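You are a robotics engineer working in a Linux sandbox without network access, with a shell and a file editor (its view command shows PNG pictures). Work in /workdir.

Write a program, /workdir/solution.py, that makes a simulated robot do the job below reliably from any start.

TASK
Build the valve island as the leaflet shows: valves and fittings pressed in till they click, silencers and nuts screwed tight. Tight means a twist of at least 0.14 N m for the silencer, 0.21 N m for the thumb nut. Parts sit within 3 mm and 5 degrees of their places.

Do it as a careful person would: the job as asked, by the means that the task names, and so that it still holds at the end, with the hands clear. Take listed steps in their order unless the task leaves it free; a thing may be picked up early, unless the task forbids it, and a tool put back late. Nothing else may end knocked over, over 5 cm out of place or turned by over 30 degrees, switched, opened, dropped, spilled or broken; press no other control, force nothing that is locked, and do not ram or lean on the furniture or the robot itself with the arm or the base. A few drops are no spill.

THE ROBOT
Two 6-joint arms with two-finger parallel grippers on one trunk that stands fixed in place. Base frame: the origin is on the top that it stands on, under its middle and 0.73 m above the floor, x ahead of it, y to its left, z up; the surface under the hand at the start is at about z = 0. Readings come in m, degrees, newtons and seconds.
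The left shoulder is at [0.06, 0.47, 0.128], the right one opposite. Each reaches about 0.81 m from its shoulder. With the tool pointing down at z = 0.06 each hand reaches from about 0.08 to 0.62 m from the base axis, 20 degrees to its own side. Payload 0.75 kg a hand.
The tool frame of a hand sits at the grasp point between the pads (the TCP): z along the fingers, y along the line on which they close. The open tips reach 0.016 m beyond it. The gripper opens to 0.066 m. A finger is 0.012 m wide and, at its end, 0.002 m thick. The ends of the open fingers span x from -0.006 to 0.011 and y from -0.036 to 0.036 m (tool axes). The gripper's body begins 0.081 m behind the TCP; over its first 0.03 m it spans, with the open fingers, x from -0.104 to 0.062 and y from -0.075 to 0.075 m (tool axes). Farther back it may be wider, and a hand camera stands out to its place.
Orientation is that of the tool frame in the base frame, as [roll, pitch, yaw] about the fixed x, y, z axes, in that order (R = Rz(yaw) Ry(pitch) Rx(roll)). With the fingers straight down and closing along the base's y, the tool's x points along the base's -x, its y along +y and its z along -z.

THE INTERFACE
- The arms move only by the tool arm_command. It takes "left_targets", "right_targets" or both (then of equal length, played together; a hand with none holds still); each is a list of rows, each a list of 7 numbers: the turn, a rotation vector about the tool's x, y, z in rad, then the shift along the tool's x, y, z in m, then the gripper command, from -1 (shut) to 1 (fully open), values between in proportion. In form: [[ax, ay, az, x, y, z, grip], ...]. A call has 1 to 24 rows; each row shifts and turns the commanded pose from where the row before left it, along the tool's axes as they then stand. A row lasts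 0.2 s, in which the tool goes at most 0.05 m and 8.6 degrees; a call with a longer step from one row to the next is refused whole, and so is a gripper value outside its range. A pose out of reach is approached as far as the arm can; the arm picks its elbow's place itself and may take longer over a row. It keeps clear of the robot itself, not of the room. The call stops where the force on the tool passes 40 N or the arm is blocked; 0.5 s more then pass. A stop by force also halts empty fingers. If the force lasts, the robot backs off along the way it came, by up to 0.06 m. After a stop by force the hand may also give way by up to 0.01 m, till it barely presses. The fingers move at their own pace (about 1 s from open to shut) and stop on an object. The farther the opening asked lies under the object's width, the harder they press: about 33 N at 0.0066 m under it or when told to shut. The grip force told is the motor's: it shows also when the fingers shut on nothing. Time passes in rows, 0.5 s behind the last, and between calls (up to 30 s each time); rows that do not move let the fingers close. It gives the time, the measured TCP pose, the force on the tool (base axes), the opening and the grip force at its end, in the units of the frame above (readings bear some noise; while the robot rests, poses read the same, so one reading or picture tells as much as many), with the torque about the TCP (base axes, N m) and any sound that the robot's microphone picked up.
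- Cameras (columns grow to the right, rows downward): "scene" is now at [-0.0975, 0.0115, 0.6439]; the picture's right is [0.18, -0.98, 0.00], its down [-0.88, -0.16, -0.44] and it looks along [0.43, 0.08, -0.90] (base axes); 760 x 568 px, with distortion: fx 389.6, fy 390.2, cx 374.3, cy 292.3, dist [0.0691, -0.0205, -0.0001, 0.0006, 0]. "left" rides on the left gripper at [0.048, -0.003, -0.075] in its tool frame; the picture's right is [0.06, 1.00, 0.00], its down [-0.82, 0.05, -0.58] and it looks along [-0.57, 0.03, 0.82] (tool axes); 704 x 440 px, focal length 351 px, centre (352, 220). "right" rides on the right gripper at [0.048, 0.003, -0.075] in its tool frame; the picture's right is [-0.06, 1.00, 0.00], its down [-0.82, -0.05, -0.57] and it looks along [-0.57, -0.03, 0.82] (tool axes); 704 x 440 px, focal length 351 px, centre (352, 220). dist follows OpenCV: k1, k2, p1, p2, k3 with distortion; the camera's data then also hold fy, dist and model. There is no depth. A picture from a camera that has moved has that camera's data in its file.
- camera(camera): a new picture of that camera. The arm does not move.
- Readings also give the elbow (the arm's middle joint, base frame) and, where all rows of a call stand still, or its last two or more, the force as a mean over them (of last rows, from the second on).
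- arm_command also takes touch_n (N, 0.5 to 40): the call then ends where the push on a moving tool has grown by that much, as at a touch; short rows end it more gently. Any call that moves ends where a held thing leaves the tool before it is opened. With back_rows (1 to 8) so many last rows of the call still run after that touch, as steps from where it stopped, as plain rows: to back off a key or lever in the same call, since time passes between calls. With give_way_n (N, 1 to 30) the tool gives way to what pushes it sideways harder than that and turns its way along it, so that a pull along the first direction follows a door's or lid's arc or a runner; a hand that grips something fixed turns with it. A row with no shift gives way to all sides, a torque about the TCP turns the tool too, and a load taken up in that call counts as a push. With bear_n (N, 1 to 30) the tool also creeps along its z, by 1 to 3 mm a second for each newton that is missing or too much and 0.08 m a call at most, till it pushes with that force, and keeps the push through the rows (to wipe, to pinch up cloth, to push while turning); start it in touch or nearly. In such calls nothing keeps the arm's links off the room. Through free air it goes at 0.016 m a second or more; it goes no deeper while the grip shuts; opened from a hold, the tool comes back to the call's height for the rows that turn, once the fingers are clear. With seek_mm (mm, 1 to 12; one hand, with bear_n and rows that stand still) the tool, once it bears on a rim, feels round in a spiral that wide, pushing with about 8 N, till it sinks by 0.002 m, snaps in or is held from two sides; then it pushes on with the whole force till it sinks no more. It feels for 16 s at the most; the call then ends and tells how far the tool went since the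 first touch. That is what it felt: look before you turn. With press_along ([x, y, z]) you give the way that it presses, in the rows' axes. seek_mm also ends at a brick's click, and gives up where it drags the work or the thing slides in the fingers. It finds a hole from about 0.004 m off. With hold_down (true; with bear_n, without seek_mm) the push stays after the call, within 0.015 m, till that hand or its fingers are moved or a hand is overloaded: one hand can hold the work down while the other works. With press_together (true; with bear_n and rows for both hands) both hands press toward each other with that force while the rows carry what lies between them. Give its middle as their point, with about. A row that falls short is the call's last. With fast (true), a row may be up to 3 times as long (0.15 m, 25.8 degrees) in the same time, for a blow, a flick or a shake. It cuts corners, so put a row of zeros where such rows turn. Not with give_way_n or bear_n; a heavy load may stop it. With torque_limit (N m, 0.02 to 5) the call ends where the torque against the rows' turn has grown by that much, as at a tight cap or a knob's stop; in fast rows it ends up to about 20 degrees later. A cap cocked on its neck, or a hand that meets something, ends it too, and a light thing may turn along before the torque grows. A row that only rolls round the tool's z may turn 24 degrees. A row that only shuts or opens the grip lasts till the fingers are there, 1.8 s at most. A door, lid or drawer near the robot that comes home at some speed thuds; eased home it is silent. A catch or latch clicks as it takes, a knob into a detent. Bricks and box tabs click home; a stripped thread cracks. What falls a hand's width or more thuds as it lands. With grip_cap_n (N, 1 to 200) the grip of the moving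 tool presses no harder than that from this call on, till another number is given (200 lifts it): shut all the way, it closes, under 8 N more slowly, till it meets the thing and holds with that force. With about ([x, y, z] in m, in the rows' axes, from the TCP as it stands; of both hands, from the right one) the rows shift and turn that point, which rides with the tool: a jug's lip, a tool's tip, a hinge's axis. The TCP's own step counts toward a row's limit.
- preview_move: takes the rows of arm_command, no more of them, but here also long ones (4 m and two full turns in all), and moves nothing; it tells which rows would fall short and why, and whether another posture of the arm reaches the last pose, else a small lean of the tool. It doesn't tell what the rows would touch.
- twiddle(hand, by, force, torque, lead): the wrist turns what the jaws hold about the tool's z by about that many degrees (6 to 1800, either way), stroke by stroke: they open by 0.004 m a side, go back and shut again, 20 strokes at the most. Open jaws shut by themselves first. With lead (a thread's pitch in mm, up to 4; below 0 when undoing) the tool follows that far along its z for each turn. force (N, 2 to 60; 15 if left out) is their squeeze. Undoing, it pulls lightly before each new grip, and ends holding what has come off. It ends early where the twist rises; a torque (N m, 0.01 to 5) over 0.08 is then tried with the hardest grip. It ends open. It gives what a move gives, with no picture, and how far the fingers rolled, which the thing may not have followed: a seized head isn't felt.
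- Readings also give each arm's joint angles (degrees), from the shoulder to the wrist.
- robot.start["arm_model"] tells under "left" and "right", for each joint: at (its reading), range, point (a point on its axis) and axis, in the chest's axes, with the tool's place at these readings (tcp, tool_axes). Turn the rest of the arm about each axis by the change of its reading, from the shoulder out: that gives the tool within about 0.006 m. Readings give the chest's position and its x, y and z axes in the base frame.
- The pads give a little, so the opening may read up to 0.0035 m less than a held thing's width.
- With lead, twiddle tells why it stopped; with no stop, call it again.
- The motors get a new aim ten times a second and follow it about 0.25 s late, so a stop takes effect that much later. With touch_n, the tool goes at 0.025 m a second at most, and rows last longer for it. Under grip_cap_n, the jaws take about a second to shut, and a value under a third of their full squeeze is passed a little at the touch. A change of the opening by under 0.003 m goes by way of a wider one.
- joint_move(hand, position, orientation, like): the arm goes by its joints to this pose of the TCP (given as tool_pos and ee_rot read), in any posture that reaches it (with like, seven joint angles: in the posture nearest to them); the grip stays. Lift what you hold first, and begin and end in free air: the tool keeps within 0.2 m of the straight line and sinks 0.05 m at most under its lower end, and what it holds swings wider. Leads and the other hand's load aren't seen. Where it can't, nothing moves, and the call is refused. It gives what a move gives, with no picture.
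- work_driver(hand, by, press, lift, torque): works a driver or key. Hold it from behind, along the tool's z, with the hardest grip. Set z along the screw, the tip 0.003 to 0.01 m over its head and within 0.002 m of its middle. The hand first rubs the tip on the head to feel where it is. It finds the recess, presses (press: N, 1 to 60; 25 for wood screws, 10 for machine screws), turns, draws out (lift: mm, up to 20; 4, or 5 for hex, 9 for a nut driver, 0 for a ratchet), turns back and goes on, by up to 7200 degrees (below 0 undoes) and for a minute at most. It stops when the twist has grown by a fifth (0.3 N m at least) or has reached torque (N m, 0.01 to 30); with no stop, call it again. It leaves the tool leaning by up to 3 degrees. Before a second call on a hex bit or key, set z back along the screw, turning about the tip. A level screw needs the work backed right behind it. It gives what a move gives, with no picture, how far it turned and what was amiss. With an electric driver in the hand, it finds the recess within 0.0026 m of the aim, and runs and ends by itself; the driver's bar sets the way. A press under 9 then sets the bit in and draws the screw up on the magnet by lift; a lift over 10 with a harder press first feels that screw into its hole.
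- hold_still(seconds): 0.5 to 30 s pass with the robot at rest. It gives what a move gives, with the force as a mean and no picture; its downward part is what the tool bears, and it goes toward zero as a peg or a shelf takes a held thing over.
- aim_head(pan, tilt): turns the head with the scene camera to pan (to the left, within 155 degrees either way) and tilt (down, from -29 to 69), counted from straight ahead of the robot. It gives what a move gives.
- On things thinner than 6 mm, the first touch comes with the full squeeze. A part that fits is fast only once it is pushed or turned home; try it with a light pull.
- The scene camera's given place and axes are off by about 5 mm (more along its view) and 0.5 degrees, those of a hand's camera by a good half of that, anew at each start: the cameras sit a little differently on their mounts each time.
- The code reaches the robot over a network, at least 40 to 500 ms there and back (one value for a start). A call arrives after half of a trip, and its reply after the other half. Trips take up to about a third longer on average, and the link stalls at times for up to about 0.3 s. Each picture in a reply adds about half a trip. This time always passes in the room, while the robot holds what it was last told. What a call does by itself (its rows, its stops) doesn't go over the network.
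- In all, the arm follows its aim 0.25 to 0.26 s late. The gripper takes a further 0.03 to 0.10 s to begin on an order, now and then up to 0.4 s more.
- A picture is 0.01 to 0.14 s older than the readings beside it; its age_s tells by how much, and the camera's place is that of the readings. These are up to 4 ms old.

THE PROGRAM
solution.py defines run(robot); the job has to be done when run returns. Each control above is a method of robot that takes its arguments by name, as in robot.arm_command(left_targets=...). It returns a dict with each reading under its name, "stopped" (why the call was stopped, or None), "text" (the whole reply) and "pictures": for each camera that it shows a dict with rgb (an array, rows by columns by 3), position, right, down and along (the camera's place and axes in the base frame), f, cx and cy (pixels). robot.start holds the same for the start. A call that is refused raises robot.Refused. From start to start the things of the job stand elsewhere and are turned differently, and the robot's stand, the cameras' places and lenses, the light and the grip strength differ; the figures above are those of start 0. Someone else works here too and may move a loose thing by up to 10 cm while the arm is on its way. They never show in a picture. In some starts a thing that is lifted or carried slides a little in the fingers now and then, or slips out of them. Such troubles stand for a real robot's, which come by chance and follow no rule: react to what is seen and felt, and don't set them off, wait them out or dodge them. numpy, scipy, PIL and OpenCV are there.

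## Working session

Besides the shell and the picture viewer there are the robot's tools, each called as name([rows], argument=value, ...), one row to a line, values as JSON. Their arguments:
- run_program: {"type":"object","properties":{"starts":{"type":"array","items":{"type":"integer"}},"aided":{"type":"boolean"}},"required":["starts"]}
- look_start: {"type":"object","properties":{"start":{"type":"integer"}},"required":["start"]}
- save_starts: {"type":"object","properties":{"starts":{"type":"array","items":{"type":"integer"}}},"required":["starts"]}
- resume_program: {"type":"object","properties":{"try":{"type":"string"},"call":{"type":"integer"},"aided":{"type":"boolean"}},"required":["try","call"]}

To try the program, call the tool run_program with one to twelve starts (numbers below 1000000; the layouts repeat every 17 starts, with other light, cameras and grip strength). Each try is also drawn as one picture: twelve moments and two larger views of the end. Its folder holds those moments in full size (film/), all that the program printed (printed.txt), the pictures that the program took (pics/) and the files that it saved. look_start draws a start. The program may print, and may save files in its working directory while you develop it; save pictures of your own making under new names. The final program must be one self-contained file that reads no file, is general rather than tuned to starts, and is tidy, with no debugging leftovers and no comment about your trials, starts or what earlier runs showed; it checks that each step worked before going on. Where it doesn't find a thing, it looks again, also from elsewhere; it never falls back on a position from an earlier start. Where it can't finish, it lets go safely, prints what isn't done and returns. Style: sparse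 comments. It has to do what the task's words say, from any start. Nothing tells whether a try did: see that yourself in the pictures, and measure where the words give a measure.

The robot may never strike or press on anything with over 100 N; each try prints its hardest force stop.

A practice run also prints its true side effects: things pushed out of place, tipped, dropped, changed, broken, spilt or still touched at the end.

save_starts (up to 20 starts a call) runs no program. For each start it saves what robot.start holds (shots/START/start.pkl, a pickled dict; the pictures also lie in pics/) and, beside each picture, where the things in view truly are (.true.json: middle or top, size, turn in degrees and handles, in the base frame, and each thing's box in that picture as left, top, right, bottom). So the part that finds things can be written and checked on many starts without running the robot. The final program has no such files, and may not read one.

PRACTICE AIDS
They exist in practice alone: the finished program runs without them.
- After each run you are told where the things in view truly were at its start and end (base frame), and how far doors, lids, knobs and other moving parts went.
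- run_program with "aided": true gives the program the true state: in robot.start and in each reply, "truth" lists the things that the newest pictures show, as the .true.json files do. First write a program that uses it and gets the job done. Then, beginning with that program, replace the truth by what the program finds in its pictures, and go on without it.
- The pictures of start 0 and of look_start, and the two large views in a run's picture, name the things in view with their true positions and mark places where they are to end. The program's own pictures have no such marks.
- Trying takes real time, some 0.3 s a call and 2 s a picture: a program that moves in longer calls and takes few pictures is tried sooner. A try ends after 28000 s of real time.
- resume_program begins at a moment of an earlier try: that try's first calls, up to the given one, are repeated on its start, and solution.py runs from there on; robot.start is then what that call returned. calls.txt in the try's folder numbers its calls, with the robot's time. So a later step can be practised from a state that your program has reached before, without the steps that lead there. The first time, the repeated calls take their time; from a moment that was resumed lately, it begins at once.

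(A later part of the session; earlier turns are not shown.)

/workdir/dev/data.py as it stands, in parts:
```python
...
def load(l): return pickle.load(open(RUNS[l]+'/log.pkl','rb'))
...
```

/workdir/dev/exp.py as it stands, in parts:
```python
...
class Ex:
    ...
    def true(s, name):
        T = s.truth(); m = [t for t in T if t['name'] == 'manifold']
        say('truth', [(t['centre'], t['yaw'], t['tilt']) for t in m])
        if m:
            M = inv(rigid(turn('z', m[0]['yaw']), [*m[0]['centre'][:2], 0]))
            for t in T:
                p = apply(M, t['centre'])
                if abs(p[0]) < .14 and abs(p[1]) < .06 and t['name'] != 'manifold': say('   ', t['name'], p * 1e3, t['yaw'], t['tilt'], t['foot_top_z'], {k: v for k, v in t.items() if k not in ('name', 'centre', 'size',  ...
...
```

```bash
cd /workdir/runs && for d in 024_*; do echo "== $d"; ls $d | head -20 | tr '\n' ' ' | cut -c1-200; echo; f=$(find $d -name out.txt | head -1); grep -E "SETBACK|RATE|INJECT|STOP" $f | cut -c1-160; grep DONE $f | tail -1; done
```

```text
== 024_start101
calls.pkl calls.txt d001_manifold.jpg d002_scan.jpg d003_manifold.jpg d004_manifold.jpg d005_manifold.jpg d006_tape.jpg d007_tape.jpg d008_tape.jpg d009_held.jpg d010_held.jpg d011_manifold.jpg d012_h

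RATE 0
STOP stopped in row 7 (left hand): the held thing left the tool; the commanded pose is now the measured one
SETBACK the arm was stopped: stopped in row 7 (left hand): the held thing left the tool; the commanded pose is now the measured one 
SETBACK the belt is not as it was seen 
STOP stopped in row 1 (right hand): the held thing left the tool; the commanded pose is now the measured one
DONE nut (-88, 30, 55.5) real 3054 sim 2741.3
== 024_start102
calls.pkl calls.txt d001_manifold.jpg d002_scan.jpg d003_manifold.jpg d004_manifold.jpg d005_manifold.jpg d006_lift.jpg d007_lift.jpg d008_lift.jpg d009_held.jpg d010_held.jpg d011_manifold.jpg d012_h

RATE 0.25
INJECT fitting [ 0.17 -0.15  0.02]
DONE fitting (16, -36, 13) real 419 sim 457.9
== 024_start106
calls.pkl calls.txt d001_manifold.jpg d002_scan.jpg d003_manifold.jpg d004_manifold.jpg d005_manifold.jpg d006_kick.jpg d007_kick.jpg d008_kick.jpg d009_held.jpg d010_held.jpg d011_manifold.jpg d012_h

RATE 0
SETBACK the silencer is not as it was seen 
SETBACK the silencer is not as it was seen 
DONE nut (-88, 30, 55.5) real 2343 sim 2090.6
== 024_start77
calls.pkl calls.txt d001_manifold.jpg d002_scan.jpg d003_manifold.jpg d004_manifold.jpg d005_manifold.jpg d006_lift.jpg d007_lift.jpg d008_lift.jpg d009_lift.jpg d010_held.jpg d011_held.jpg d012_manif

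RATE 0
SETBACK the fitting is not held as it should be 
DONE nut (88, 30, 55.5) real 2302 sim 2046.5
== 024_start79
calls.pkl calls.txt d001_manifold.jpg d002_scan.jpg d003_manifold.jpg d004_manifold.jpg d005_manifold.jpg d006_lift.jpg d007_lift.jpg d008_lift.jpg film film.png out.txt pics plans.pkl printed.txt sol

RATE 0.25
INJECT lift [ 0.41 -0.07  0.01]
== 024_start81
calls.pkl calls.txt d001_manifold.jpg d002_scan.jpg d003_manifold.jpg d004_manifold.jpg d005_manifold.jpg d006_kick.jpg d007_kick.jpg d008_kick.jpg d009_kick.jpg d010_held.jpg d011_held.jpg d012_manif

RATE 0
DONE nut (-88, 30, 55.5) real 2161 sim 1840.5
== 024_start83
calls.pkl calls.txt d001_manifold.jpg d002_scan.jpg d003_manifold.jpg d004_manifold.jpg d005_manifold.jpg d006_kick.jpg d007_kick.jpg d008_kick.jpg d009_kick.jpg d010_held.jpg d011_held.jpg d012_manif

RATE 0
STOP stopped in row 1 (left hand): the held thing left the tool; the commanded pose is now the measured one
SETBACK the arm was stopped: stopped in row 1 (left hand): the held thing left the tool; the commanded pose is now the measured one 
SETBACK the nut is not home 
DONE nut (88, 30, 55.5) real 2583 sim 2223.5
== 024_start86
calls.pkl calls.txt d001_manifold.jpg d002_scan.jpg d003_manifold.jpg d004_manifold.jpg d005_manifold.jpg d006_belt.jpg d007_belt.jpg d008_belt.jpg d009_held.jpg d010_held.jpg d011_manifold.jpg d012_h

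RATE 0
SETBACK the fitting is not home 
SETBACK the nut is not home 
DONE nut (-88, 30, 55.5) real 2660 sim 2369.0
== 024_start90
calls.pkl calls.txt d001_manifold.jpg d002_scan.jpg d003_manifold.jpg d004_manifold.jpg d005_manifold.jpg d006_kick.jpg d007_kick.jpg d008_kick.jpg d009_held.jpg d010_held.jpg d011_manifold.jpg d012_h

RATE 0
SETBACK the silencer is not as it was seen 
DONE nut (-88, 30, 55.5) real 2568 sim 2430.4
== 024_start92
calls.pkl calls.txt d001_manifold.jpg d002_scan.jpg d003_manifold.jpg d004_manifold.jpg d005_manifold.jpg d006_lift.jpg d007_lift.jpg d008_lift.jpg d009_held.jpg d010_held.jpg d011_manifold.jpg d012_h

RATE 0
SETBACK the silencer is not as it was seen 
DONE nut (88, 30, 55.5) real 2182 sim 1907.8
== 024_start93
calls.pkl calls.txt d001_manifold.jpg d002_scan.jpg d003_manifold.jpg d004_manifold.jpg d005_manifold.jpg d006_kick.jpg d007_kick.jpg d008_kick.jpg d009_kick.jpg d010_held.jpg d011_held.jpg d012_manif

RATE 0
DONE nut (-88, 30, 55.5) real 2726 sim 2219.5
== 024_start99
calls.pkl calls.txt d001_manifold.jpg d002_scan.jpg d003_manifold.jpg d004_manifold.jpg d005_manifold.jpg d006_tape.jpg d007_tape.jpg d008_tape.jpg d009_held.jpg d010_held.jpg d011_manifold.jpg d012_h

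RATE 0.25
INJECT kick [ 0.18 -0.    0.05]
DONE lift (-16, 14.2, 13) real 282 sim 261.3
```

```bash
cd /workdir && cat dev/s13.py; cat dev/ctx.py; df -h /workdir | tail -1; du -sh runs
```

```text
import sys,glob,pickle,numpy as np
for s in sys.argv[1:]:
    d=sorted(glob.glob('/workdir/runs/*_start'+s))[-1]; f=open(d+'/plans.pkl','rb'); P=[]
    try:
        while 1: P.append(pickle.load(f))
    except EOFError: pass
    print(s,*['%s:%.0f,%.0f'%(p[5][0][0][:3],*((p[2]-P[0][2])[:2,3]*1e3)) for p in P if p[5][0][0] in('silencer','rail','nut')])
import sys,glob
# ctx.py RUN pattern nth before after
d=glob.glob('/workdir/runs/*_start'+sys.argv[1]) if '_' not in sys.argv[1] else glob.glob('/workdir/runs/'+sys.argv[1].replace('_','_start'))
L=open(sorted(d)[-1]+'/out.txt').read().split('\n'); idx=[i for i,l in enumerate(L) if sys.argv[2] in l]; i=idx[int(sys.argv[3])]
skip=sys.argv[6].split(',') if len(sys.argv)>6 else []
print('==',sys.argv[1],i)
for l in L[max(0,i-int(sys.argv[4])):i+int(sys.argv[5])+1]:
    if not any(l.strip().startswith(s) for s in skip): print(l.strip().replace('manifold','M').replace('-0.0','0').replace(' 0.0',' 0')[:150])
/dev/vda        252G  6.9G   75G   9% /
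5.4G	runs
```

```bash
cd /workdir && python dev/s13.py 83 77 81 86 90 92 93 101 106; grep -E "stroke|DONE (sil|nut|rail)|SETBACK|plan" runs/024_start83/out.txt | tail -90 | cut -c1-150
```

```text
83 sil:-1,1 sil:-7,-5 sil:-7,-5 rai:-8,-5 nut:-8,-4 nut:-23,2
77 sil:-1,4 sil:-1,4 sil:-0,5 rai:-7,15 nut:-7,15 nut:-12,20
81 sil:-1,8 sil:-4,7 rai:-11,2 nut:-11,2 nut:-17,-3
86 sil:-2,5 sil:-2,1 sil:-2,1 rai:-5,4 rai:-6,4 nut:-6,4 nut:-13,-3
90 sil:-1,6 sil:-2,6 sil:-2,6 sil:-2,6 rai:-6,7 nut:-6,7 nut:-12,5 nut:-12,5
92 sil:-2,4 sil:-2,4 sil:-2,4 sil:-2,4 rai:-2,3 nut:-2,3 nut:-2,-1
93 sil:2,2 sil:-1,1 rai:-2,-0 nut:-2,-0 nut:-10,-6
101 sil:4,4 sil:4,1 sil:4,1 rai:4,1 nut:3,1 nut:2,-3
106 sil:6,-2 sil:2,0 sil:2,1 sil:2,1 sil:2,1 sil:2,1 rai:-0,1 nut:0,1 nut:-7,-4 nut:-7,-4
plan 1.6 kick left (60, 0, 0.0) (-48, 14.2, 13)
plan 1.6 belt left (60, 0, 0.0) (16, 14.2, 13)
plan 1.7 tape left (60, 0, 0.0) (48, 14.2, 13)
plan 3.7 lift left (60, 20, 0.5) (-16, 14.2, 13)
plan 1.6 fitting left (15, 0, 0.0) (48, -36, 13)
plan 4.0 fitting right (15, 20, 0.0) (16, -36, 13)
plan 4.2 fitting right (15, 0, 0.0) None
plan 1.6 fitting left (15, 0, 0.0) (-48, -36, 13)
plan 4.3 fitting right (15, 0, 0.0) None
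plan 1.6 fitting left (15, 0, 0.0) (-16, -36, 13)
plan 1.0 silencer right (24, 0, 0.0) (112, -26, 15)
  stroke 300 4 -1 4 10 gap 22.7 drag 0.07 forced 0 swing -0.0
  stroke 600 6 2 1 5 gap 22.7 drag 0.08 forced 0 swing -0.0
  stroke 900 6 -3 6 3 gap 24.3 drag 0.07 forced 0 swing -0.0
  stroke 1200 3 2 1 4 3 gap 22.7 drag 0.06 forced 0 swing -0.0
  stroke 1450 5 0 3 2 3 4 6 -1 -2 3 -1 2 -3 2 3 11 25 24 gap 22.7 drag 0.07 forced 10 swing -0.4
DONE silencer (112, -26, 15) real 824 sim 969.4
plan 3.7 silencer right (24, 0, 0.0) None
plan 1.0 silencer left (24, 0, 0.0) (-112, -26, 15)
  stroke 300 -2 -1 2 10 gap 22.7 drag 0.07 forced 0 swing -0.0
  stroke 600 8 1 2 -2 gap 22.7 drag 0.07 forced 0 swing -0.0
  stroke 900 2 9 -1 6 gap 22.7 drag 0.06 forced 0 swing -0.0
  stroke 1200 4 9 2 -1 2 gap 22.7 drag 0.06 forced 0 swing -0.0
  stroke 1450 1 -1 0 2 3 2 1 3 1 4 3 4 3 5 18 18 23 19 26 26 gap 22.7 drag 0.07 forced 40 swing -0.5
DONE silencer (-112, -26, 15) real 1092 sim 1193.0
plan 1.8 rail left (11, 0, 0.0) (0, 30, 50)
DONE rail (0, 30, 50) real 1163 sim 1262.8
plan 1.2 nut left (28, 0, 0.0) (-88, 30, 55.5)
  stroke 285 4 3 -1 3 gap 26.7 drag 0.07 forced 0 swing -0.0
  stroke 585 3 3 3 4 gap 26.7 drag 0.07 forced 0 swing -0.0
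  stroke 885 4 9 2 4 gap 26.7 drag 0.06 forced 0 swing -0.0
  stroke 1185 4 2 4 1 gap 26.7 drag 0.06 forced 0 swing -0.0
  stroke 1485 2 1 4 4 gap 26.7 drag 0.06 forced 0 swing -0.0
  stroke 1785 5 6 3 8 gap 26.7 drag 0.06 forced 0 swing -0.0
  stroke 2084 0 6 3 4 1 gap 26.7 drag 0.06 forced 0 swing -0.0
  stroke 2364 5 4 4 2 4 5 6 1 4 6 5 -1 7 10 21 21 24 25 33 28 32 20 28 29 23 23 gap 25.1 drag 0.06 forced 45 swing 0.9
SETBACK the arm was stopped: stopped in row 1 (left hand): the held thing left the tool; the commanded pose is now the measured one 
  stroke 2529 31 32 28 22 15 30 34 27 22 22 33 gap 26.7 drag 0.06 forced 125 swing 0.2
  stroke 2609 13 27 21 24 23 19 28 29 4 25 15 39 gap 24.3 drag 0.06 forced 170 swing -0.1
  stroke 2699 15 33 25 21 19 34 31 26 18 16 26 30 18 19 26 31 gap 27.0 drag 0.06 forced 215 swing 0.5
  stroke 2729 17 23 20 25 gap 26.7 drag 0.06 forced 225 swing 0.1
DONE nut (-88, 30, 55.5) real 1863 sim 1680.2
plan 3.0 nut right (28, 10, 0.0) (88, 30, 55.5)
  stroke 165 6 3 gap 26.7 drag 0.07 forced 0 swing -0.0
  stroke 390 6 1 4 gap 26.7 drag 0.07 forced 0 swing -0.0
  stroke 585 5 5 4 gap 26.7 drag 0.07 forced 0 swing -0.0
  stroke 795 4 2 1 gap 26.7 drag 0.07 forced 0 swing -0.0
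  stroke 1005 4 4 -2 gap 26.5 drag 0.07 forced 0 swing -0.0
  stroke 1215 2 5 4 gap 26.7 drag 0.07 forced 0 swing -0.0
  stroke 1425 7 3 6 gap 26.7 drag 0.07 forced 0 swing -0.0
  stroke 1635 3 2 1 gap 26.5 drag 0.07 forced 0 swing -0.0
  stroke 1860 6 5 2 gap 26.5 drag 0.07 forced 0 swing -0.0
  stroke 2099 9 6 7 14 11 14 14 15 11 gap 24.6 drag 0.07 forced 0 swing -0.0
  stroke 2204 16 11 15 17 18 16 21 20 19 23 25 22 25 25 27 28 25 29 30 gap 26.7 drag 0.07 forced 45 swing -0.4
  stroke 2204 gap 26.7 drag 0.07 forced 45 swing -0.0
SETBACK the nut is not home 
  stroke 2254 32 26 24 15 25 32 31 28 gap 27.0 drag 0.06 forced 90 swing 0.2
  stroke 2309 26 27 23 16 28 28 23 22 25 gap 26.7 drag 0.06 forced 135 swing -1.5
  stroke 2359 26 33 29 25 -5 27 gap 26.7 drag 0.06 forced 180 swing -0.8
  stroke 2424 29 29 23 22 15 27 27 18 16 31 37 gap 27.0 drag 0.06 forced 225 swing 0.2
DONE nut (88, 30, 55.5) real 2583 sim 2223.5
```

```bash
cd /workdir && awk '/DONE rail/{p=1} p' runs/024_start83/out.txt | grep -E "stroke|off |DONE|SETBACK" | cut -c1-110; grep -i -A25 "truly" runs/024_start83/printed.txt | head -5
```

```text
DONE rail (0, 30, 50) real 1163 sim 1262.8
  stroke 285 4 3 -1 3 gap 26.7 drag 0.07 forced 0 swing -0.0
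  off 300 -0.3 -0.7 -0.0 2.1 -1.0 -0.3
  stroke 585 3 3 3 4 gap 26.7 drag 0.07 forced 0 swing -0.0
  off 300 -0.6 -0.4 -0.0 2.3 3.8 -3.4
  stroke 885 4 9 2 4 gap 26.7 drag 0.06 forced 0 swing -0.0
  off 300 -0.2 0.3 0.0 -1.2 -0.6 -0.3
  stroke 1185 4 2 4 1 gap 26.7 drag 0.06 forced 0 swing -0.0
  off 300 -0.1 0.6 0.0 -0.6 -1.2 0.0
  stroke 1485 2 1 4 4 gap 26.7 drag 0.06 forced 0 swing -0.0
  off 300 0.0 0.7 -0.0 -1.4 -1.6 0.6
  stroke 1785 5 6 3 8 gap 26.7 drag 0.06 forced 0 swing -0.0
  off 300 -0.0 0.7 0.0 -1.3 -0.9 1.2
  stroke 2084 0 6 3 4 1 gap 26.7 drag 0.06 forced 0 swing -0.0
  off 300 -0.1 0.8 0.0 -0.9 -1.0 2.0
  stroke 2364 5 4 4 2 4 5 6 1 4 6 5 -1 7 10 21 21 24 25 33 28 32 20 28 29 23 23 gap 25.1 drag 0.06 forced 45 s
  off 300 -0.1 1.1 0.0 -4.7 5.1 2.4
SETBACK the arm was stopped: stopped in row 1 (left hand): the held thing left the tool; the commanded pose is
  stroke 2529 31 32 28 22 15 30 34 27 22 22 33 gap 26.7 drag 0.06 forced 125 swing 0.2
  off 90 -0.4 -0.1 -0.0 -2.7 2.7 -2.8
  stroke 2609 13 27 21 24 23 19 28 29 4 25 15 39 gap 24.3 drag 0.06 forced 170 swing -0.1
  off 75 -1.8 -0.3 -0.0 4.2 0.5 -1.1
  stroke 2699 15 33 25 21 19 34 31 26 18 16 26 30 18 19 26 31 gap 27.0 drag 0.06 forced 215 swing 0.5
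  off 90 -0.2 -0.4 -0.0 -0.9 3.6 1.4
  stroke 2729 17 23 20 25 gap 26.7 drag 0.06 forced 225 swing 0.1
DONE nut (-88, 30, 55.5) real 1863 sim 1680.2
  stroke 165 6 3 gap 26.7 drag 0.07 forced 0 swing -0.0
  off 210 -2.7 -1.2 0.5 -5.8 -0.1 1.1
  stroke 390 6 1 4 gap 26.7 drag 0.07 forced 0 swing -0.0
  off 210 -1.3 1.0 0.2 -3.3 0.2 1.6
  stroke 585 5 5 4 gap 26.7 drag 0.07 forced 0 swing -0.0
  off 195 -2.0 1.4 0.4 -1.8 -0.7 1.6
  stroke 795 4 2 1 gap 26.7 drag 0.07 forced 0 swing -0.0
  off 210 -1.4 0.9 0.3 -4.4 -2.2 -1.4
  stroke 1005 4 4 -2 gap 26.5 drag 0.07 forced 0 swing -0.0
  off 210 -0.9 0.6 0.2 -5.0 -1.0 0.3
  stroke 1215 2 5 4 gap 26.7 drag 0.07 forced 0 swing -0.0
  off 210 -1.8 0.8 0.3 -3.9 -1.7 -0.6
  stroke 1425 7 3 6 gap 26.7 drag 0.07 forced 0 swing -0.0
  off 210 -0.9 0.9 0.2 -4.0 -1.3 -3.4
  stroke 1635 3 2 1 gap 26.5 drag 0.07 forced 0 swing -0.0
  off 225 -1.4 0.7 0.3 -4.5 0.7 1.0
  stroke 1860 6 5 2 gap 26.5 drag 0.07 forced 0 swing -0.0
  off 225 -2.6 -0.4 0.4 -5.4 -2.5 7.5
  stroke 2099 9 6 7 14 11 14 14 15 11 gap 24.6 drag 0.07 forced 0 swing -0.0
  off 270 -2.6 -1.3 0.4 -8.1 -1.4 -5.3
  stroke 2204 16 11 15 17 18 16 21 20 19 23 25 22 25 25 27 28 25 29 30 gap 26.7 drag 0.07 forced 45 swing -0.4
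  off 120 -0.2 -1.2 0.0 -1.4 -2.6 -1.3
  stroke 2204 gap 26.7 drag 0.07 forced 45 swing -0.0
SETBACK the nut is not home 
  stroke 2254 32 26 24 15 25 32 31 28 gap 27.0 drag 0.06 forced 90 swing 0.2
  off 60 0.1 0.2 -0.0 0.2 3.8 -2.9
  stroke 2309 26 27 23 16 28 28 23 22 25 gap 26.7 drag 0.06 forced 135 swing -1.5
  off 60 0.2 0.6 -0.0 3.8 7.7 -0.4
  stroke 2359 26 33 29 25 -5 27 gap 26.7 drag 0.06 forced 180 swing -0.8
  off 45 -0.3 -0.0 -0.0 0.9 3.2 -1.0
  stroke 2424 29 29 23 22 15 27 27 18 16 31 37 gap 27.0 drag 0.06 forced 225 swing 0.2
DONE nut (88, 30, 55.5) real 2583 sim 2223.5
```

```bash
cd /workdir && for s in 77 81 86 90 92 93 101 106; do echo "== $s"; awk '/DONE rail/{p=1} p' runs/024_start$s/out.txt | grep -E "stroke (19|2)[0-9][0-9]+ |DONE|SETBACK|plan|seated" | grep -vE "stroke 2[0-9][0-9] " | sed -e 's/gap.*forced/f/' -e 's/real.*//' | cut -c1-150; done
```

```text
== 77
DONE rail (0, 30, 50) 
plan 1.2 nut left (28, 0, 0.0) (-88, 30, 55.5)
  stroke 2099 2 8 2 3 5 4 f 0 swing -0.0
  stroke 2334 4 2 4 8 8 4 4 2 2 2 4 16 20 22 28 24 38 38 36 32 28 24 34 f 45 swing 0.3
  stroke 2384 32 24 22 28 39 29 31 33 f 90 swing -0.0
  stroke 2434 29 22 34 34 40 24 36 41 f 135 swing -0.0
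  stroke 2479 43 33 27 24 31 36 33 f 180 swing 0.1
  stroke 2529 42 38 24 20 26 42 30 28 f 225 swing 0.1
  seated #294 0.65 -1.2 0.2 0.0 -0.1 0.7 -1.1
DONE nut (-88, 30, 55.5) 
plan 1.2 nut right (28, 0, 0.0) (88, 30, 55.5)
  stroke 2099 8 2 5 4 6 16 f 0 swing 0.0
  stroke 2214 12 9 14 14 14 22 19 18 24 20 23 22 24 25 29 26 29 30 31 f 45 swing -0.1
  stroke 2259 34 41 37 37 45 28 23 f 90 swing -0.1
  stroke 2294 40 29 34 38 48 f 125 swing -0.3
  seated #344 0.60 -0.9 0.3 -0.0 0.2 0.3 -2.6
DONE nut (88, 30, 55.5) 
== 81
DONE rail (0, 30, 50) 
plan 1.2 nut right (28, 0, 0.0) (88, 30, 55.5)
  stroke 2099 4 2 9 7 9 6 f 0 swing 0.0
  stroke 2324 9 3 1 5 6 3 3 4 8 11 12 15 14 15 16 21 23 26 27 27 36 28 38 43 39 f 45 swing -0.5
  seated #280 0.62 -0.4 -0.2 -0.0 0.3 0.4 -2.2
DONE nut (88, 30, 55.5) 
plan 1.2 nut left (28, 0, 0.0) (-88, 30, 55.5)
  stroke 2100 -1 5 5 4 11 10 9 14 f 0 swing 0.0
  stroke 2215 18 12 12 20 16 20 16 20 20 20 24 20 22 26 24 28 28 32 28 34 32 f 45 swing -0.6
  stroke 2250 38 28 23 41 44 f 80 swing -0.7
  seated #319 0.66 -0.4 -0.2 -0.0 -0.1 0.5 -3.0
DONE nut (-88, 30, 55.5) 
== 86
DONE rail (0, 30, 50) 
plan 1.2 nut right (28, 0, 0.0) (88, 30, 55.5)
  stroke 2099 4 -1 0 -2 1 4 f 0 swing 0.0
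  stroke 2349 6 8 3 6 -1 10 7 6 -1 0 10 8 16 22 32 32 34 44 34 38 30 22 38 48 f 45 swing -0.5
  seated #275 0.59 0.2 -0.1 0.0 -0.0 0.1 -0.7
DONE nut (88, 30, 55.5) 
plan 6.6 nut right (28, 30, 0.0) (-88, 30, 55.5)
  seated #303 0.60 -0.5 -0.6 0.0 -0.4 0.8 5.2
SETBACK the nut is not home 
  seated #307 0.62 -1.0 -1.4 0.0 -0.7 0.5 3.5
  seated #309 0.60 -0.7 -1.1 0.0 -0.8 0.6 3.4
  seated #311 0.61 -0.6 -1.5 0.0 -0.8 0.7 3.3
  seated #313 0.60 -0.5 -1.9 0.0 -0.6 0.3 4.1
  stroke 1980 1 2 f 0 swing 0.0
  stroke 2114 -2 6 4 5 9 f 0 swing 0.0
  stroke 2249 7 9 13 11 15 11 9 14 19 17 18 20 24 19 21 23 28 26 25 f 25 swing -0.1
  stroke 2294 29 31 38 38 37 26 29 f 70 swing 0.3
  stroke 2314 43 44 f 90 swing -0.9
  seated #343 0.66 -0.7 -0.4 -0.0 -0.3 0.5 -2.3
DONE nut (-88, 30, 55.5) 
== 90
DONE rail (0, 30, 50) 
plan 1.4 nut right (28, 0, 0.0) (88, 30, 55.5)
  stroke 2099 3 8 5 2 5 1 f 0 swing -0.0
  stroke 2334 8 8 6 4 6 5 7 4 6 8 7 12 7 18 22 22 28 35 41 40 43 f 25 swing -0.9
  seated #266 0.67 -0.3 -0.5 -0.0 0.0 0.4 -2.4
DONE nut (88, 30, 55.5) 
plan 5.2 nut right (28, 20, 0.0) None
plan 1.2 nut left (28, 0, 0.0) (-88, 30, 55.5)
  stroke 2099 4 1 0 3 7 3 f 0 swing -0.0
  stroke 2399 5 4 7 4 3 4 3 4 6 4 1 4 3 1 6 6 2 8 11 10 12 f 0 swing -0.0
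  stroke 2509 11 15 14 16 14 19 18 19 20 23 20 24 23 19 25 27 23 26 31 32 f 45 swing 0.3
  stroke 2554 35 41 34 37 31 31 51 f 90 swing 0.5
  seated #321 0.71 0.5 -0.0 0.0 -0.0 -0.4 -2.9
DONE nut (-88, 30, 55.5) 
== 92
DONE rail (0, 30, 50) 
plan 1.1 nut right (28, 0, 0.0) (-88, 30, 55.5)
  stroke 2025 2 5 6 1 f 0 swing 0.0
  stroke 2324 1 4 0 5 5 5 3 0 3 3 7 7 8 14 14 15 17 22 14 19 21 26 15 35 35 39 33 34 22 f 30 swing -0.3
  stroke 2369 26 40 31 27 30 44 38 f 75 swing -0.1
  seated #254 0.61 -1.3 -0.1 0.0 -0.3 0.5 -1.3
DONE nut (-88, 30, 55.5) 
plan 3.3 nut right (28, 10, 0.0) (88, 30, 55.5)
  stroke 1905 3 8 f 0 swing 0.0
  stroke 2054 4 13 f 0 swing 0.0
  stroke 2204 10 8 14 13 14 10 12 13 15 13 14 16 11 19 14 18 22 17 23 19 24 25 26 27 35 32 f 35 swing 0.1
  stroke 2234 33 34 40 48 f 65 swing -0.2
  seated #302 0.61 -0.8 0.8 0.0 0.3 0.6 -0.4
DONE nut (88, 30, 55.5) 
== 93
DONE rail (0, 30, 50) 
plan 1.2 nut right (28, 0, 0.0) (88, 30, 55.5)
  stroke 2084 3 3 4 7 4 f 0 swing 0.0
  stroke 2349 11 4 7 9 5 5 4 7 7 5 1 1 9 16 18 21 19 31 33 32 31 27 16 23 38 39 24 f 45 swing -1.1
  stroke 2399 32 34 27 10 30 30 f 90 swing 0.1
  stroke 2444 25 23 27 29 29 25 26 f 135 swing 0.2
  stroke 2494 32 23 34 39 22 21 51 61 f 175 swing -0.3
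  seated #283 0.59 -0.7 -0.1 -0.0 0.1 0.2 -1.7
DONE nut (88, 30, 55.5) 
plan 3.3 nut right (28, 10, 0.0) (-88, 30, 55.5)
  stroke 1995 4 7 f 0 swing 0.0
  stroke 2144 17 10 15 12 13 13 14 15 17 17 19 17 21 21 25 24 24 f 15 swing -0.2
  stroke 2219 18 28 27 32 33 29 25 21 13 29 30 14 31 f 60 swing 2.0
  stroke 2239 43 44 f 80 swing -0.2
  seated #336 0.66 1.3 0.0 0.0 -0.1 -0.6 0.3
DONE nut (-88, 30, 55.5) 
== 101
DONE rail (0, 30, 50) 
plan 1.2 nut right (28, 0, 0.0) (88, 30, 55.5)
  stroke 2099 6 8 4 1 5 2 f 0 swing 0.0
  stroke 2329 8 5 7 7 5 4 4 6 3 5 12 13 17 19 23 27 28 34 39 34 33 19 29 32 f 45 swing 0.8
  stroke 2374 35 35 35 28 32 49 42 f 90 swing 0.3
  seated #325 0.65 -0.6 -0.1 0.0 0.2 0.6 -2.0
DONE nut (88, 30, 55.5) 
plan 5.8 nut right (28, 30, 0.0) (-88, 30, 55.5)
  stroke 1920 3 8 f 0 swing 0.0
  stroke 2040 8 9 f 0 swing 0.0
  stroke 2160 13 12 9 13 11 11 9 6 13 20 23 6 22 24 f 10 swing -0.5
  stroke 2205 29 27 25 28 28 31 27 f 55 swing 0.3
  stroke 2250 34 37 37 32 36 33 26 f 100 swing 0.5
  stroke 2270 43 40 f 120 swing -0.0
  seated #380 0.56 0.9 0.6 -0.0 0.2 -0.1 0.2
DONE nut (-88, 30, 55.5) 
== 106
DONE rail (0, 30, 50) 
plan 1.2 nut right (28, 0, 0.0) (88, 30, 55.5)
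  stroke 2099 7 4 5 2 9 4 f 0 swing -0.0
  stroke 2339 3 4 8 7 2 3 4 5 0 1 0 6 11 15 24 28 18 28 32 35 43 50 f 35 swing -0.5
  seated #276 0.60 1.0 0.2 -0.0 0.3 -0.2 -1.4
DONE nut (88, 30, 55.5) 
plan 6.3 nut right (28, 0, 0.0) None
plan 3.3 nut left (28, 10, 0.0) (-88, 30, 55.5)
  stroke 1950 7 5 f 0 swing -0.0
  stroke 2100 6 9 8 11 12 13 12 f 0 swing -0.0
  stroke 2200 15 15 12 18 14 17 22 20 24 20 25 23 23 27 27 28 31 29 f 45 swing 0.4
  stroke 2220 41 48 f 65 swing 0.8
  seated #326 0.72 -0.0 -0.4 0.0 -0.2 0.3 -2.4
DONE nut (-88, 30, 55.5) 
```

```bash
cd /workdir && ls shots/3/pics/; python - <<'E'
import json,glob
f=glob.glob('shots/3/pics/*scene*.true.json')[0]
d=json.load(open(f))
for t in (d if isinstance(d,list) else d.get('things',d)):
    print(t)
E
ls runs/024_start83/pics | tail -5; tail -5 runs/024_start83/calls.txt | cut -c1-300; ls dev
```

```text
000_left.json
000_left.png
000_left.true.json
000_right.json
000_right.png
000_right.true.json
000_scene.json
000_scene.png
000_scene.true.json
{'name': 'manifold', 'centre': [0.391, 0.056, 0.038], 'size': [0.264, 0.1, 0.076], 'yaw': -90.0, 'tilt': 0, 'foot_top_z': [0.0, 0.076], 'box': [343, 270, 473, 341]}
{'name': 'clamp rail', 'centre': [0.261, 0.468, 0.015], 'size': [0.2, 0.022, 0.03], 'yaw': -74.0, 'tilt': 0, 'foot_top_z': [0.0, 0.03], 'box': [151, 314, 252, 331]}
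{'name': 'kick valve', 'centre': [0.505, 0.356, 0.03], 'size': [0.022, 0.06, 0.059], 'yaw': 168.0, 'tilt': 0, 'foot_top_z': [0.0, 0.059], 'box': [279, 229, 308, 256]}
{'name': 'lift valve', 'centre': [0.242, 0.24, 0.03], 'size': [0.022, 0.06, 0.059], 'yaw': -37.0, 'tilt': 0, 'foot_top_z': [0.0, 0.059], 'box': [288, 331, 316, 364]}
{'name': 'belt valve', 'centre': [0.315, 0.25, 0.03], 'size': [0.022, 0.06, 0.059], 'yaw': 3.0, 'tilt': 0, 'foot_top_z': [0.0, 0.059], 'box': [294, 303, 326, 327]}
{'name': 'tape valve', 'centre': [0.157, 0.308, 0.03], 'size': [0.022, 0.06, 0.059], 'yaw': -5.0, 'tilt': 0, 'foot_top_z': [0.0, 0.059], 'box': [231, 368, 269, 394]}
{'name': 'tube fitting', 'centre': [0.307, -0.273, 0.016], 'size': [0.015, 0.015, 0.031], 'yaw': 151.0, 'tilt': 0, 'foot_top_z': [0.0, 0.031], 'box': [572, 369, 586, 382]}
{'name': 'tube fitting', 'centre': [0.312, -0.155, 0.016], 'size': [0.015, 0.015, 0.031], 'yaw': 32.0, 'tilt': 0, 'foot_top_z': [0.0, 0.031], 'box': [506, 353, 517, 366]}
{'name': 'tube fitting', 'centre': [0.354, -0.328, 0.016], 'size': [0.015, 0.015, 0.031], 'yaw': 20.0, 'tilt': 0, 'foot_top_z': [0.0, 0.031], 'box': [601, 353, 615, 366]}
{'name': 'tube fitting', 'centre': [0.497, -0.279, 0.016], 'size': [0.015, 0.015, 0.031], 'yaw': 131.0, 'tilt': 0, 'foot_top_z': [0.0, 0.031], 'box': [566, 291, 578, 303]}
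{'name': 'silencer', 'centre': [0.246, 0.088, 0.026], 'size': [0.026, 0.026, 0.051], 'yaw': 113.0, 'tilt': 0, 'foot_top_z': [0.0, 0.051], 'box': [372, 350, 385, 372]}
{'name': 'silencer', 'centre': [0.292, 0.009, 0.026], 'size': [0.026, 0.026, 0.051], 'yaw': -112.0, 'tilt': 0, 'foot_top_z': [0.0, 0.051], 'box': [416, 338, 432, 359]}
{'name': 'thumb nut', 'centre': [0.186, -0.059, 0.014], 'size': [0.028, 0.028, 0.027], 'yaw': -151.0, 'tilt': 0, 'foot_top_z': [0.0, 0.027], 'box': [445, 402, 463, 421]}
{'name': 'thumb nut', 'centre': [0.229, -0.008, 0.014], 'size': [0.028, 0.028, 0.027], 'yaw': 90.0, 'tilt': 0, 'foot_top_z': [0.0, 0.027], 'box': [420, 374, 436, 390]}
{'name': 'leaflet', 'centre': [0.634, 0.069, 0.133], 'size': [0.42, 0.193, 0.265], 'yaw': -77.0, 'tilt': 0, 'foot_top_z': [0.0, 0.265], 'box': [329, 120, 532, 263]}
{'name': 'fittings rack', 'centre': [0.39, -0.19, 0.01], 'size': [0.176, 0.088, 0.02], 'yaw': -90.0, 'tilt': 0, 'foot_top_z': [0.0, 0.02], 'box': [481, 304, 580, 362]}
993_left.png
996_left.json
996_left.png
998_left.json
998_left.png
1324 2221.6 s arm_command
1325 2223.5 s arm_command
1326 2223.6 s camera
1327 2228.2 s arm_command
1328 2231.8 s arm_command
armk.py
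base.py
c1.py
c2.py
c3.py
c4.py
c5.py
c6.py
calls.py
core.py
ctx.py
data.py
e1.py
e2.py
exp.py
f1.py
inj.py
k1.py
k2.py
k3.py
kin.py
lay.py
m1.py
m2.py
m3.py
m4.py
models.py
mont.py
p1.py
p2.py
p3.py
p4.py
p5.py
p6.py
p7.py
p8.py
p9.py
plans.pkl
s1.py
s10.py
s11.py
s12.py
s13.py
s2.py
s3.py
s4.py
s5.py
s6.py
s7.py
s8.py
s9.py
shapefit.py
sheet.py
show.py
smoke.py
sub.py
sweep.pkl
t1.py
vision.py
```

```bash
cd /workdir && ls -lt dev | head -30; for f in e1 e2 exp smoke; do echo "=== $f"; head -50 dev/$f.py | cut -c1-170; done; ls runs | sed 's/_start.*//' | uniq -c | tr '\n' ' '
```

```text
total 3592
-rw-r--r-- 1 agent agent   87795 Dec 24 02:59 core.py
-rw-r--r-- 1 agent agent    1506 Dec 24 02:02 inj.py
-rw-r--r-- 1 agent agent     278 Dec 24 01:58 smoke.py
-rw-r--r-- 1 agent agent     354 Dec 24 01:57 s13.py
-rw-r--r-- 1 agent agent    1877 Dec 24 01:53 s12.py
-rw-r--r-- 1 agent agent 2823168 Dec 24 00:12 plans.pkl
-rw-r--r-- 1 agent agent    2183 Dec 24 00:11 s9.py
-rw-r--r-- 1 agent agent     606 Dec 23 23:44 c6.py
-rw-r--r-- 1 agent agent    6334 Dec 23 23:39 p9.py
-rw-r--r-- 1 agent agent     830 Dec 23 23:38 c5.py
-rw-r--r-- 1 agent agent     854 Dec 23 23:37 c4.py
-rw-r--r-- 1 agent agent    2200 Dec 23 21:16 p8.py
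-rw-r--r-- 1 agent agent    5910 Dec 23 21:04 p7.py
-rw-r--r-- 1 agent agent    2373 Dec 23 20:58 s11.py
-rw-r--r-- 1 agent agent   11180 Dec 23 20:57 p6.py
-rw-r--r-- 1 agent agent    5518 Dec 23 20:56 p5.py
-rw-r--r-- 1 agent agent     483 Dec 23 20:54 c3.py
-rw-r--r-- 1 agent agent     607 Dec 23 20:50 c2.py
-rw-r--r-- 1 agent agent     860 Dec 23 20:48 calls.py
-rw-r--r-- 1 agent agent    1109 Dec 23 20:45 e2.py
-rw-r--r-- 1 agent agent    1025 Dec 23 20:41 sheet.py
-rw-r--r-- 1 agent agent     610 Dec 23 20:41 ctx.py
-rw-r--r-- 1 agent agent     132 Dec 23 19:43 sub.py
-rw-r--r-- 1 agent agent     703 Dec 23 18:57 s10.py
-rw-r--r-- 1 agent agent     920 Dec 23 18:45 s8.py
-rw-r--r-- 1 agent agent     475 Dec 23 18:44 s7.py
-rw-r--r-- 1 agent agent    2401 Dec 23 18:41 s6.py
-rw-r--r-- 1 agent agent     700 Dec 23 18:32 s5.py
-rw-r--r-- 1 agent agent     631 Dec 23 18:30 s4.py
=== e1
def insert(x, a, th, G, seat, off, depth=11):
    goal, G = x.hover(a, th, G, seat, off=np.array(off) * MM, heights=(depth * MM + .04, depth * MM + .01))
    for h in (depth + 5, depth + 1.5):
        a.line(raised(goal, h * MM), .003); say(h, x.rel())
    a.line(raised(goal, (depth - 8) * MM), .002); say('down', x.rel(), brief(a))
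    return goal, G
def finish(x, a, th, G, seat, w):
    a.push([0, 0, -1]); x.held(a, th, a.look(), G)
    a.jaws(w); say(brief(a)); a.line(raised(a.pose(), .05), .01); x.add(th, seat); x.see(a, x.man); x.true('')

def tz(a): return np.array(a.reply[a.side + '_torque']) @ a.chain.forward(a.q)[:3, 2]
def roll(a, deg, step=24, **o):
    n = int(np.ceil(abs(deg) / step)); return a.play([a.aim + np.radians([0, 0, 0, 0, 0, deg * (i + 1) / n]) for i in range(n)], **o)
def screw(x, a, th, G, goal, w, strokes):
    total = 0; tight = False
    for k in range(strokes):
        while a.q[5] < np.radians(130):
            q0 = a.q[5]; roll(a, 20 if tight else 46, 23); total += np.degrees(a.q[5] - q0); t1 = tz(a)
            say('  roll %.0f t %.2f lag %.2f gap %.1f' % (total, t1, np.degrees(a.aim[5] - a.q[5]), a.gap * 1e3), x.rel()[3:], brief(a)[:2])
            tight = tight or t1 > .2
        z = x.rel()[5]; P = a.pose()
        a.play([a.aim + s * (a.q - a.aim) for s in (.5, 1, 1)]); a.jaws(w + .008)
        roll(a, -130 - np.degrees(a.q[5]), 23); say(' back %.2f' % tz(a), x.rel()[3:])
        P = a.pose(); P[:2, 3] = (goal @ G)[:2, 3]; P[:3, :3] = pointing([0, 0, 0], np.degrees(np.arctan2(P[0, 1] * -1, P[1, 1])))[:3, :3]; a.settle(P, 1 * MM)
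        a.jaws(0); x.true('')
        if tight: break
def run(robot):
    x = Ex(robot)
    try:
        if x.man.T[1, 3] > 0:
            a = x.arms['left']; x.calibrate(a)
            for kind, seat, off in (('kick', (-48, 14.2, 13), (0, 0, 0)), ('lift', (-16, 14.2, 13), (1.5, 0, 0))):
                th = x.get(kind); g = pointing([0, 0, .033], 180, 0) @ rigid(None, [-.002, 0, 0])
                G = x.pick(a, th, g, .06); goal, G = insert(x, a, th, G, seat, off)
                for f, sw in ((3, 0), (3, 2), (8, 0), (13, 0), (18, 0)):
                    a.push([0, 0, -f], sway=sw); say(f, sw, x.rel(), brief(a))
                    if 'snap' in a.reply['text']: break
                finish(x, a, th, G, seat, .066)
            th = x.get('rail'); g = pointing([.010, 0, .026], 0, 0); seat = (0, 30, 50)
            G = x.pick(a, th, g, .012); goal, G = insert(x, a, th, G, seat, (0, 0, 0), 26)
            a.line(raised(goal, 0), .004); say('down', x.rel(), brief(a))
            a.push([0, 0, -2]); say(x.rel(), brief(a))
            finish(x, a, th, G, seat, .02)
            kind, seat, z, depth, w, n = 'nut', (-88, 30, 55), 33, 21, .028, 13
            th = x.get(kind, (.1, .1))
        else:
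            a = x.arms['right']; x.calibrate(a)
            kind, seat, z, depth, w, n = 'silencer', (112, -26, 15), 43, 9, .024, 9
            th = x.get(kind, (.3, -.3))
        G = x.pick(a, th, grasp(th, z, 180), .027)
=== e2


def run(robot):
    j = Job(robot); j.park(); j.survey(False)
    arm = j.arms[0]; j.calibrate(arm); arm.jaws(0)
    for yaw, pitch in ((-45, 0), (-45, 20), (45, 20), (45, -20)):
        T = pointing(apply(j.island.T, [-.07, -.02, .024]), yaw, pitch) @ rigid(None, [0, 0, -.016])
        j.travel(arm, raised(T, .04)); j.see_island(arm); arm.line(raised(T, .003), .005)
        for k in range(3): arm.push([0, 0, -3])
        P = arm.pose(); a0 = arm.aim.copy()
        log('pose', yaw, pitch, np.degrees(arm.q))
        for d in (2, 4, 6, 8, 4, 0):
            arm.play(np.linspace(arm.aim, a0 + arm.solve(raised(P, -d * MM)) - arm.solve(P), 4)[1:].tolist() + [a0 + arm.solve(raised(P, -d * MM)) - arm.solve(P)] * 3)
            log(' d', d, fmt(inv(rigid(None, P[:3, 3])) @ arm.pose() @ inv(rigid(P[:3, :3]))), arm.force, arm.reply['left_torque'])
        for f in (6, 10, 14, 18):
            arm.push([0, 0, -f]); log(' f', f, fmt(inv(rigid(None, P[:3, 3])) @ arm.pose() @ inv(rigid(P[:3, :3]))), arm.force, arm.reply['left_torque'])
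        M = j.see_island(arm)
        arm.relax(); j.see_island(arm)
=== exp
import pickle, os
np.set_printoptions(precision=2, suppress=True, linewidth=200)
OUT = open('out.txt', 'w')
def say(*a): print(*a, file=OUT, flush=True)
def fmt(T): x = untwist(T); return np.r_[np.degrees(x[:3]), x[3:] * 1e3]
NAMES = {'kick valve': 'kick', 'lift valve': 'lift', 'belt valve': 'belt', 'tape valve': 'tape', 'tube fitting': 'fitting', 'thumb nut': 'nut', 'clamp rail': 'rail'}
N = [0]
def dump(view, items, blocked=None, tag=''):
    im = np.ascontiguousarray(view.rgb[..., ::-1]); im = cv2.resize(im, None, fx=2, fy=2, interpolation=cv2.INTER_CUBIC)
    for s, T in items:
        for u, v in outline(view, s, T, blocked)[1]: cv2.circle(im, (int(u * 2 + 1), int(v * 2 + 1)), 1, (255, 0, 255), -1)
    N[0] += 1; cv2.imwrite('d%03d_%s.jpg' % (N[0], tag), im)
class Ex:
    def __init__(s, robot):
        s.robot = robot; s.tr = Tracker(); s.arms = {h: Arm(robot, h) for h in ('left', 'right')}
        for h, a in s.arms.items():
            a.find_fingers(View(robot.start['pictures'][h])); s.tr.add(a, a.DOUBT)
        for h, sg in (('left', 1), ('right', -1)): s.arms[h].swing(pointing([.3, sg * .55, .2]))
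        robot.aim_head(pan=0, tilt=62)
        s.things = []
        for t in s.truth():
            k = NAMES.get(t['name'], t['name'])
            if k in SHAPES and t['tilt'] < 10:
                th = Thing(k, rigid(turn('z', t['yaw']), [*t['centre'][:2], 0])); s.things.append(th); s.tr.add(th, [.002, .002, .02])
        s.man = s.get('manifold'); s.parts = [(SHAPES['manifold'], np.eye(4))]
    def truth(s): return s.robot.camera(camera='scene')['truth']
    def get(s, k, near=(.3, 0)): return min([t for t in s.things if t.kind == k], key=lambda t: np.linalg.norm(t.T[:2, 3] - near))
    def see(s, a, th, view=None, blocked=None, tag='see'):
        view = view or a.look(); b = a.shade(view) if blocked is None else blocked
        s.tr.loosen(a, a.DOUBT * .03)
        pr = s.tr.prior(a, th); T, sc, H = locate(view, th.shape, pr, b)
        say(tag, th.kind, round(sc, 2), fmt(inv(pr[0]) @ T)); dump(view, [(th.shape, T)], b, tag)
        if sc > .3: s.tr.update(a, th, T, H)
        return a.eye() @ T
    def go(s, a, T, z=.16):
        P = a.pose()
        if P[2, 3] < z - .01: a.line(raised(P, z - P[2, 3]))
        a.swing(raised(T, max(0, z - T[2, 3])))
        if T[2, 3] < z: a.line(T)
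    def calibrate(s, a):
        sg = 1 if a.side == 'left' else -1
        for yaw, pitch, z in ((-45, 20, .19), (-110, 10, .16), (0, -20, .16)):
            s.go(a, pointing(s.man.T[:3, 3] + [-.02, sg * .05, z], sg * yaw, pitch)); s.see(a, s.man, tag='cal')
            say('err', np.degrees(a.error))
    def held(s, a, th, view, G):
        b = a.shade(view); T0 = inv(a.lens) @ G
        cov = np.diag([.012, .04, .012, .0015, .0006, .0015]) ** 2
        A = np.zeros((6, 6)); R = G[:3, :3].T; A[:3, :3] = A[3:, 3:] = R; c = inv(G)[:3, 3] + R @ [0, 0, .01]; A[3:, :3] = np.cross(c, R.T).T
        T, sc, H = locate(view, th.shape, (T0, np.linalg.inv(A @ cov @ A.T)), b)
        say('held', round(sc, 2), fmt(a.lens @ T @ inv(G)), 'gap', a.gap); dump(view, [(th.shape, T)], b, 'held')
=== smoke


def run(robot):
    job = Job(robot); job.park(); job.survey()
    job.wanted = lambda: ['long rack', 'wide rack'] + [k for k, _ in STEPS]
    job.todo = [s for s in STEPS if s[0] == 'fitting'][:1]
    job.searches = 1
    job.look_around()
    job.work()
    print(job.todo)
      2 010       2 011       9 012       8 013       1 014      12 015       1 016       2 018       1 019       1 020       1 021      12 022       1 023      12 024 
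```

```bash
cd /workdir && ls -t v pics | head -60 | tr '\n' ' '; grep -n "DONE rail" -A3 runs/024_start81/out.txt | cut -c1-150; awk '$2>1150 && $2<1240' runs/024_start81/calls.txt | head -3; grep DONE runs/024_start81/out.txt
```

```text
v: a.png b.png lay.png m2.png m1.png m0.png  pics: 494:DONE rail (0, 30, 50) real 1323 sim 1355.2
495-  see #249 manifold 0.64 0.0 0.1 0.0 0.2 -0.3 -0.1
496-  scan #250 4 of 4
497-plan 1.2 nut right (28, 0, 0.0) (88, 30, 55.5)
650 1151.7 s arm_command
651 1152.8 s arm_command
652 1153.8 s arm_command
DONE kick (-48, 14.2, 13) real 165 sim 123.8
DONE lift (-16, 14.2, 13) real 239 sim 213.5
DONE tape (48, 14.2, 13) real 313 sim 312.9
DONE belt (16, 14.2, 13) real 379 sim 397.8
DONE fitting (-16, -36, 13) real 442 sim 476.6
DONE fitting (48, -36, 13) real 511 sim 560.3
DONE fitting (16, -36, 13) real 565 sim 633.5
DONE fitting (-48, -36, 13) real 765 sim 871.2
DONE silencer (112, -26, 15) real 917 sim 1013.7
DONE silencer (-112, -26, 15) real 1215 sim 1262.2
DONE rail (0, 30, 50) real 1323 sim 1355.2
DONE nut (88, 30, 55.5) real 1727 sim 1587.1
DONE nut (-88, 30, 55.5) real 2161 sim 1840.5
```

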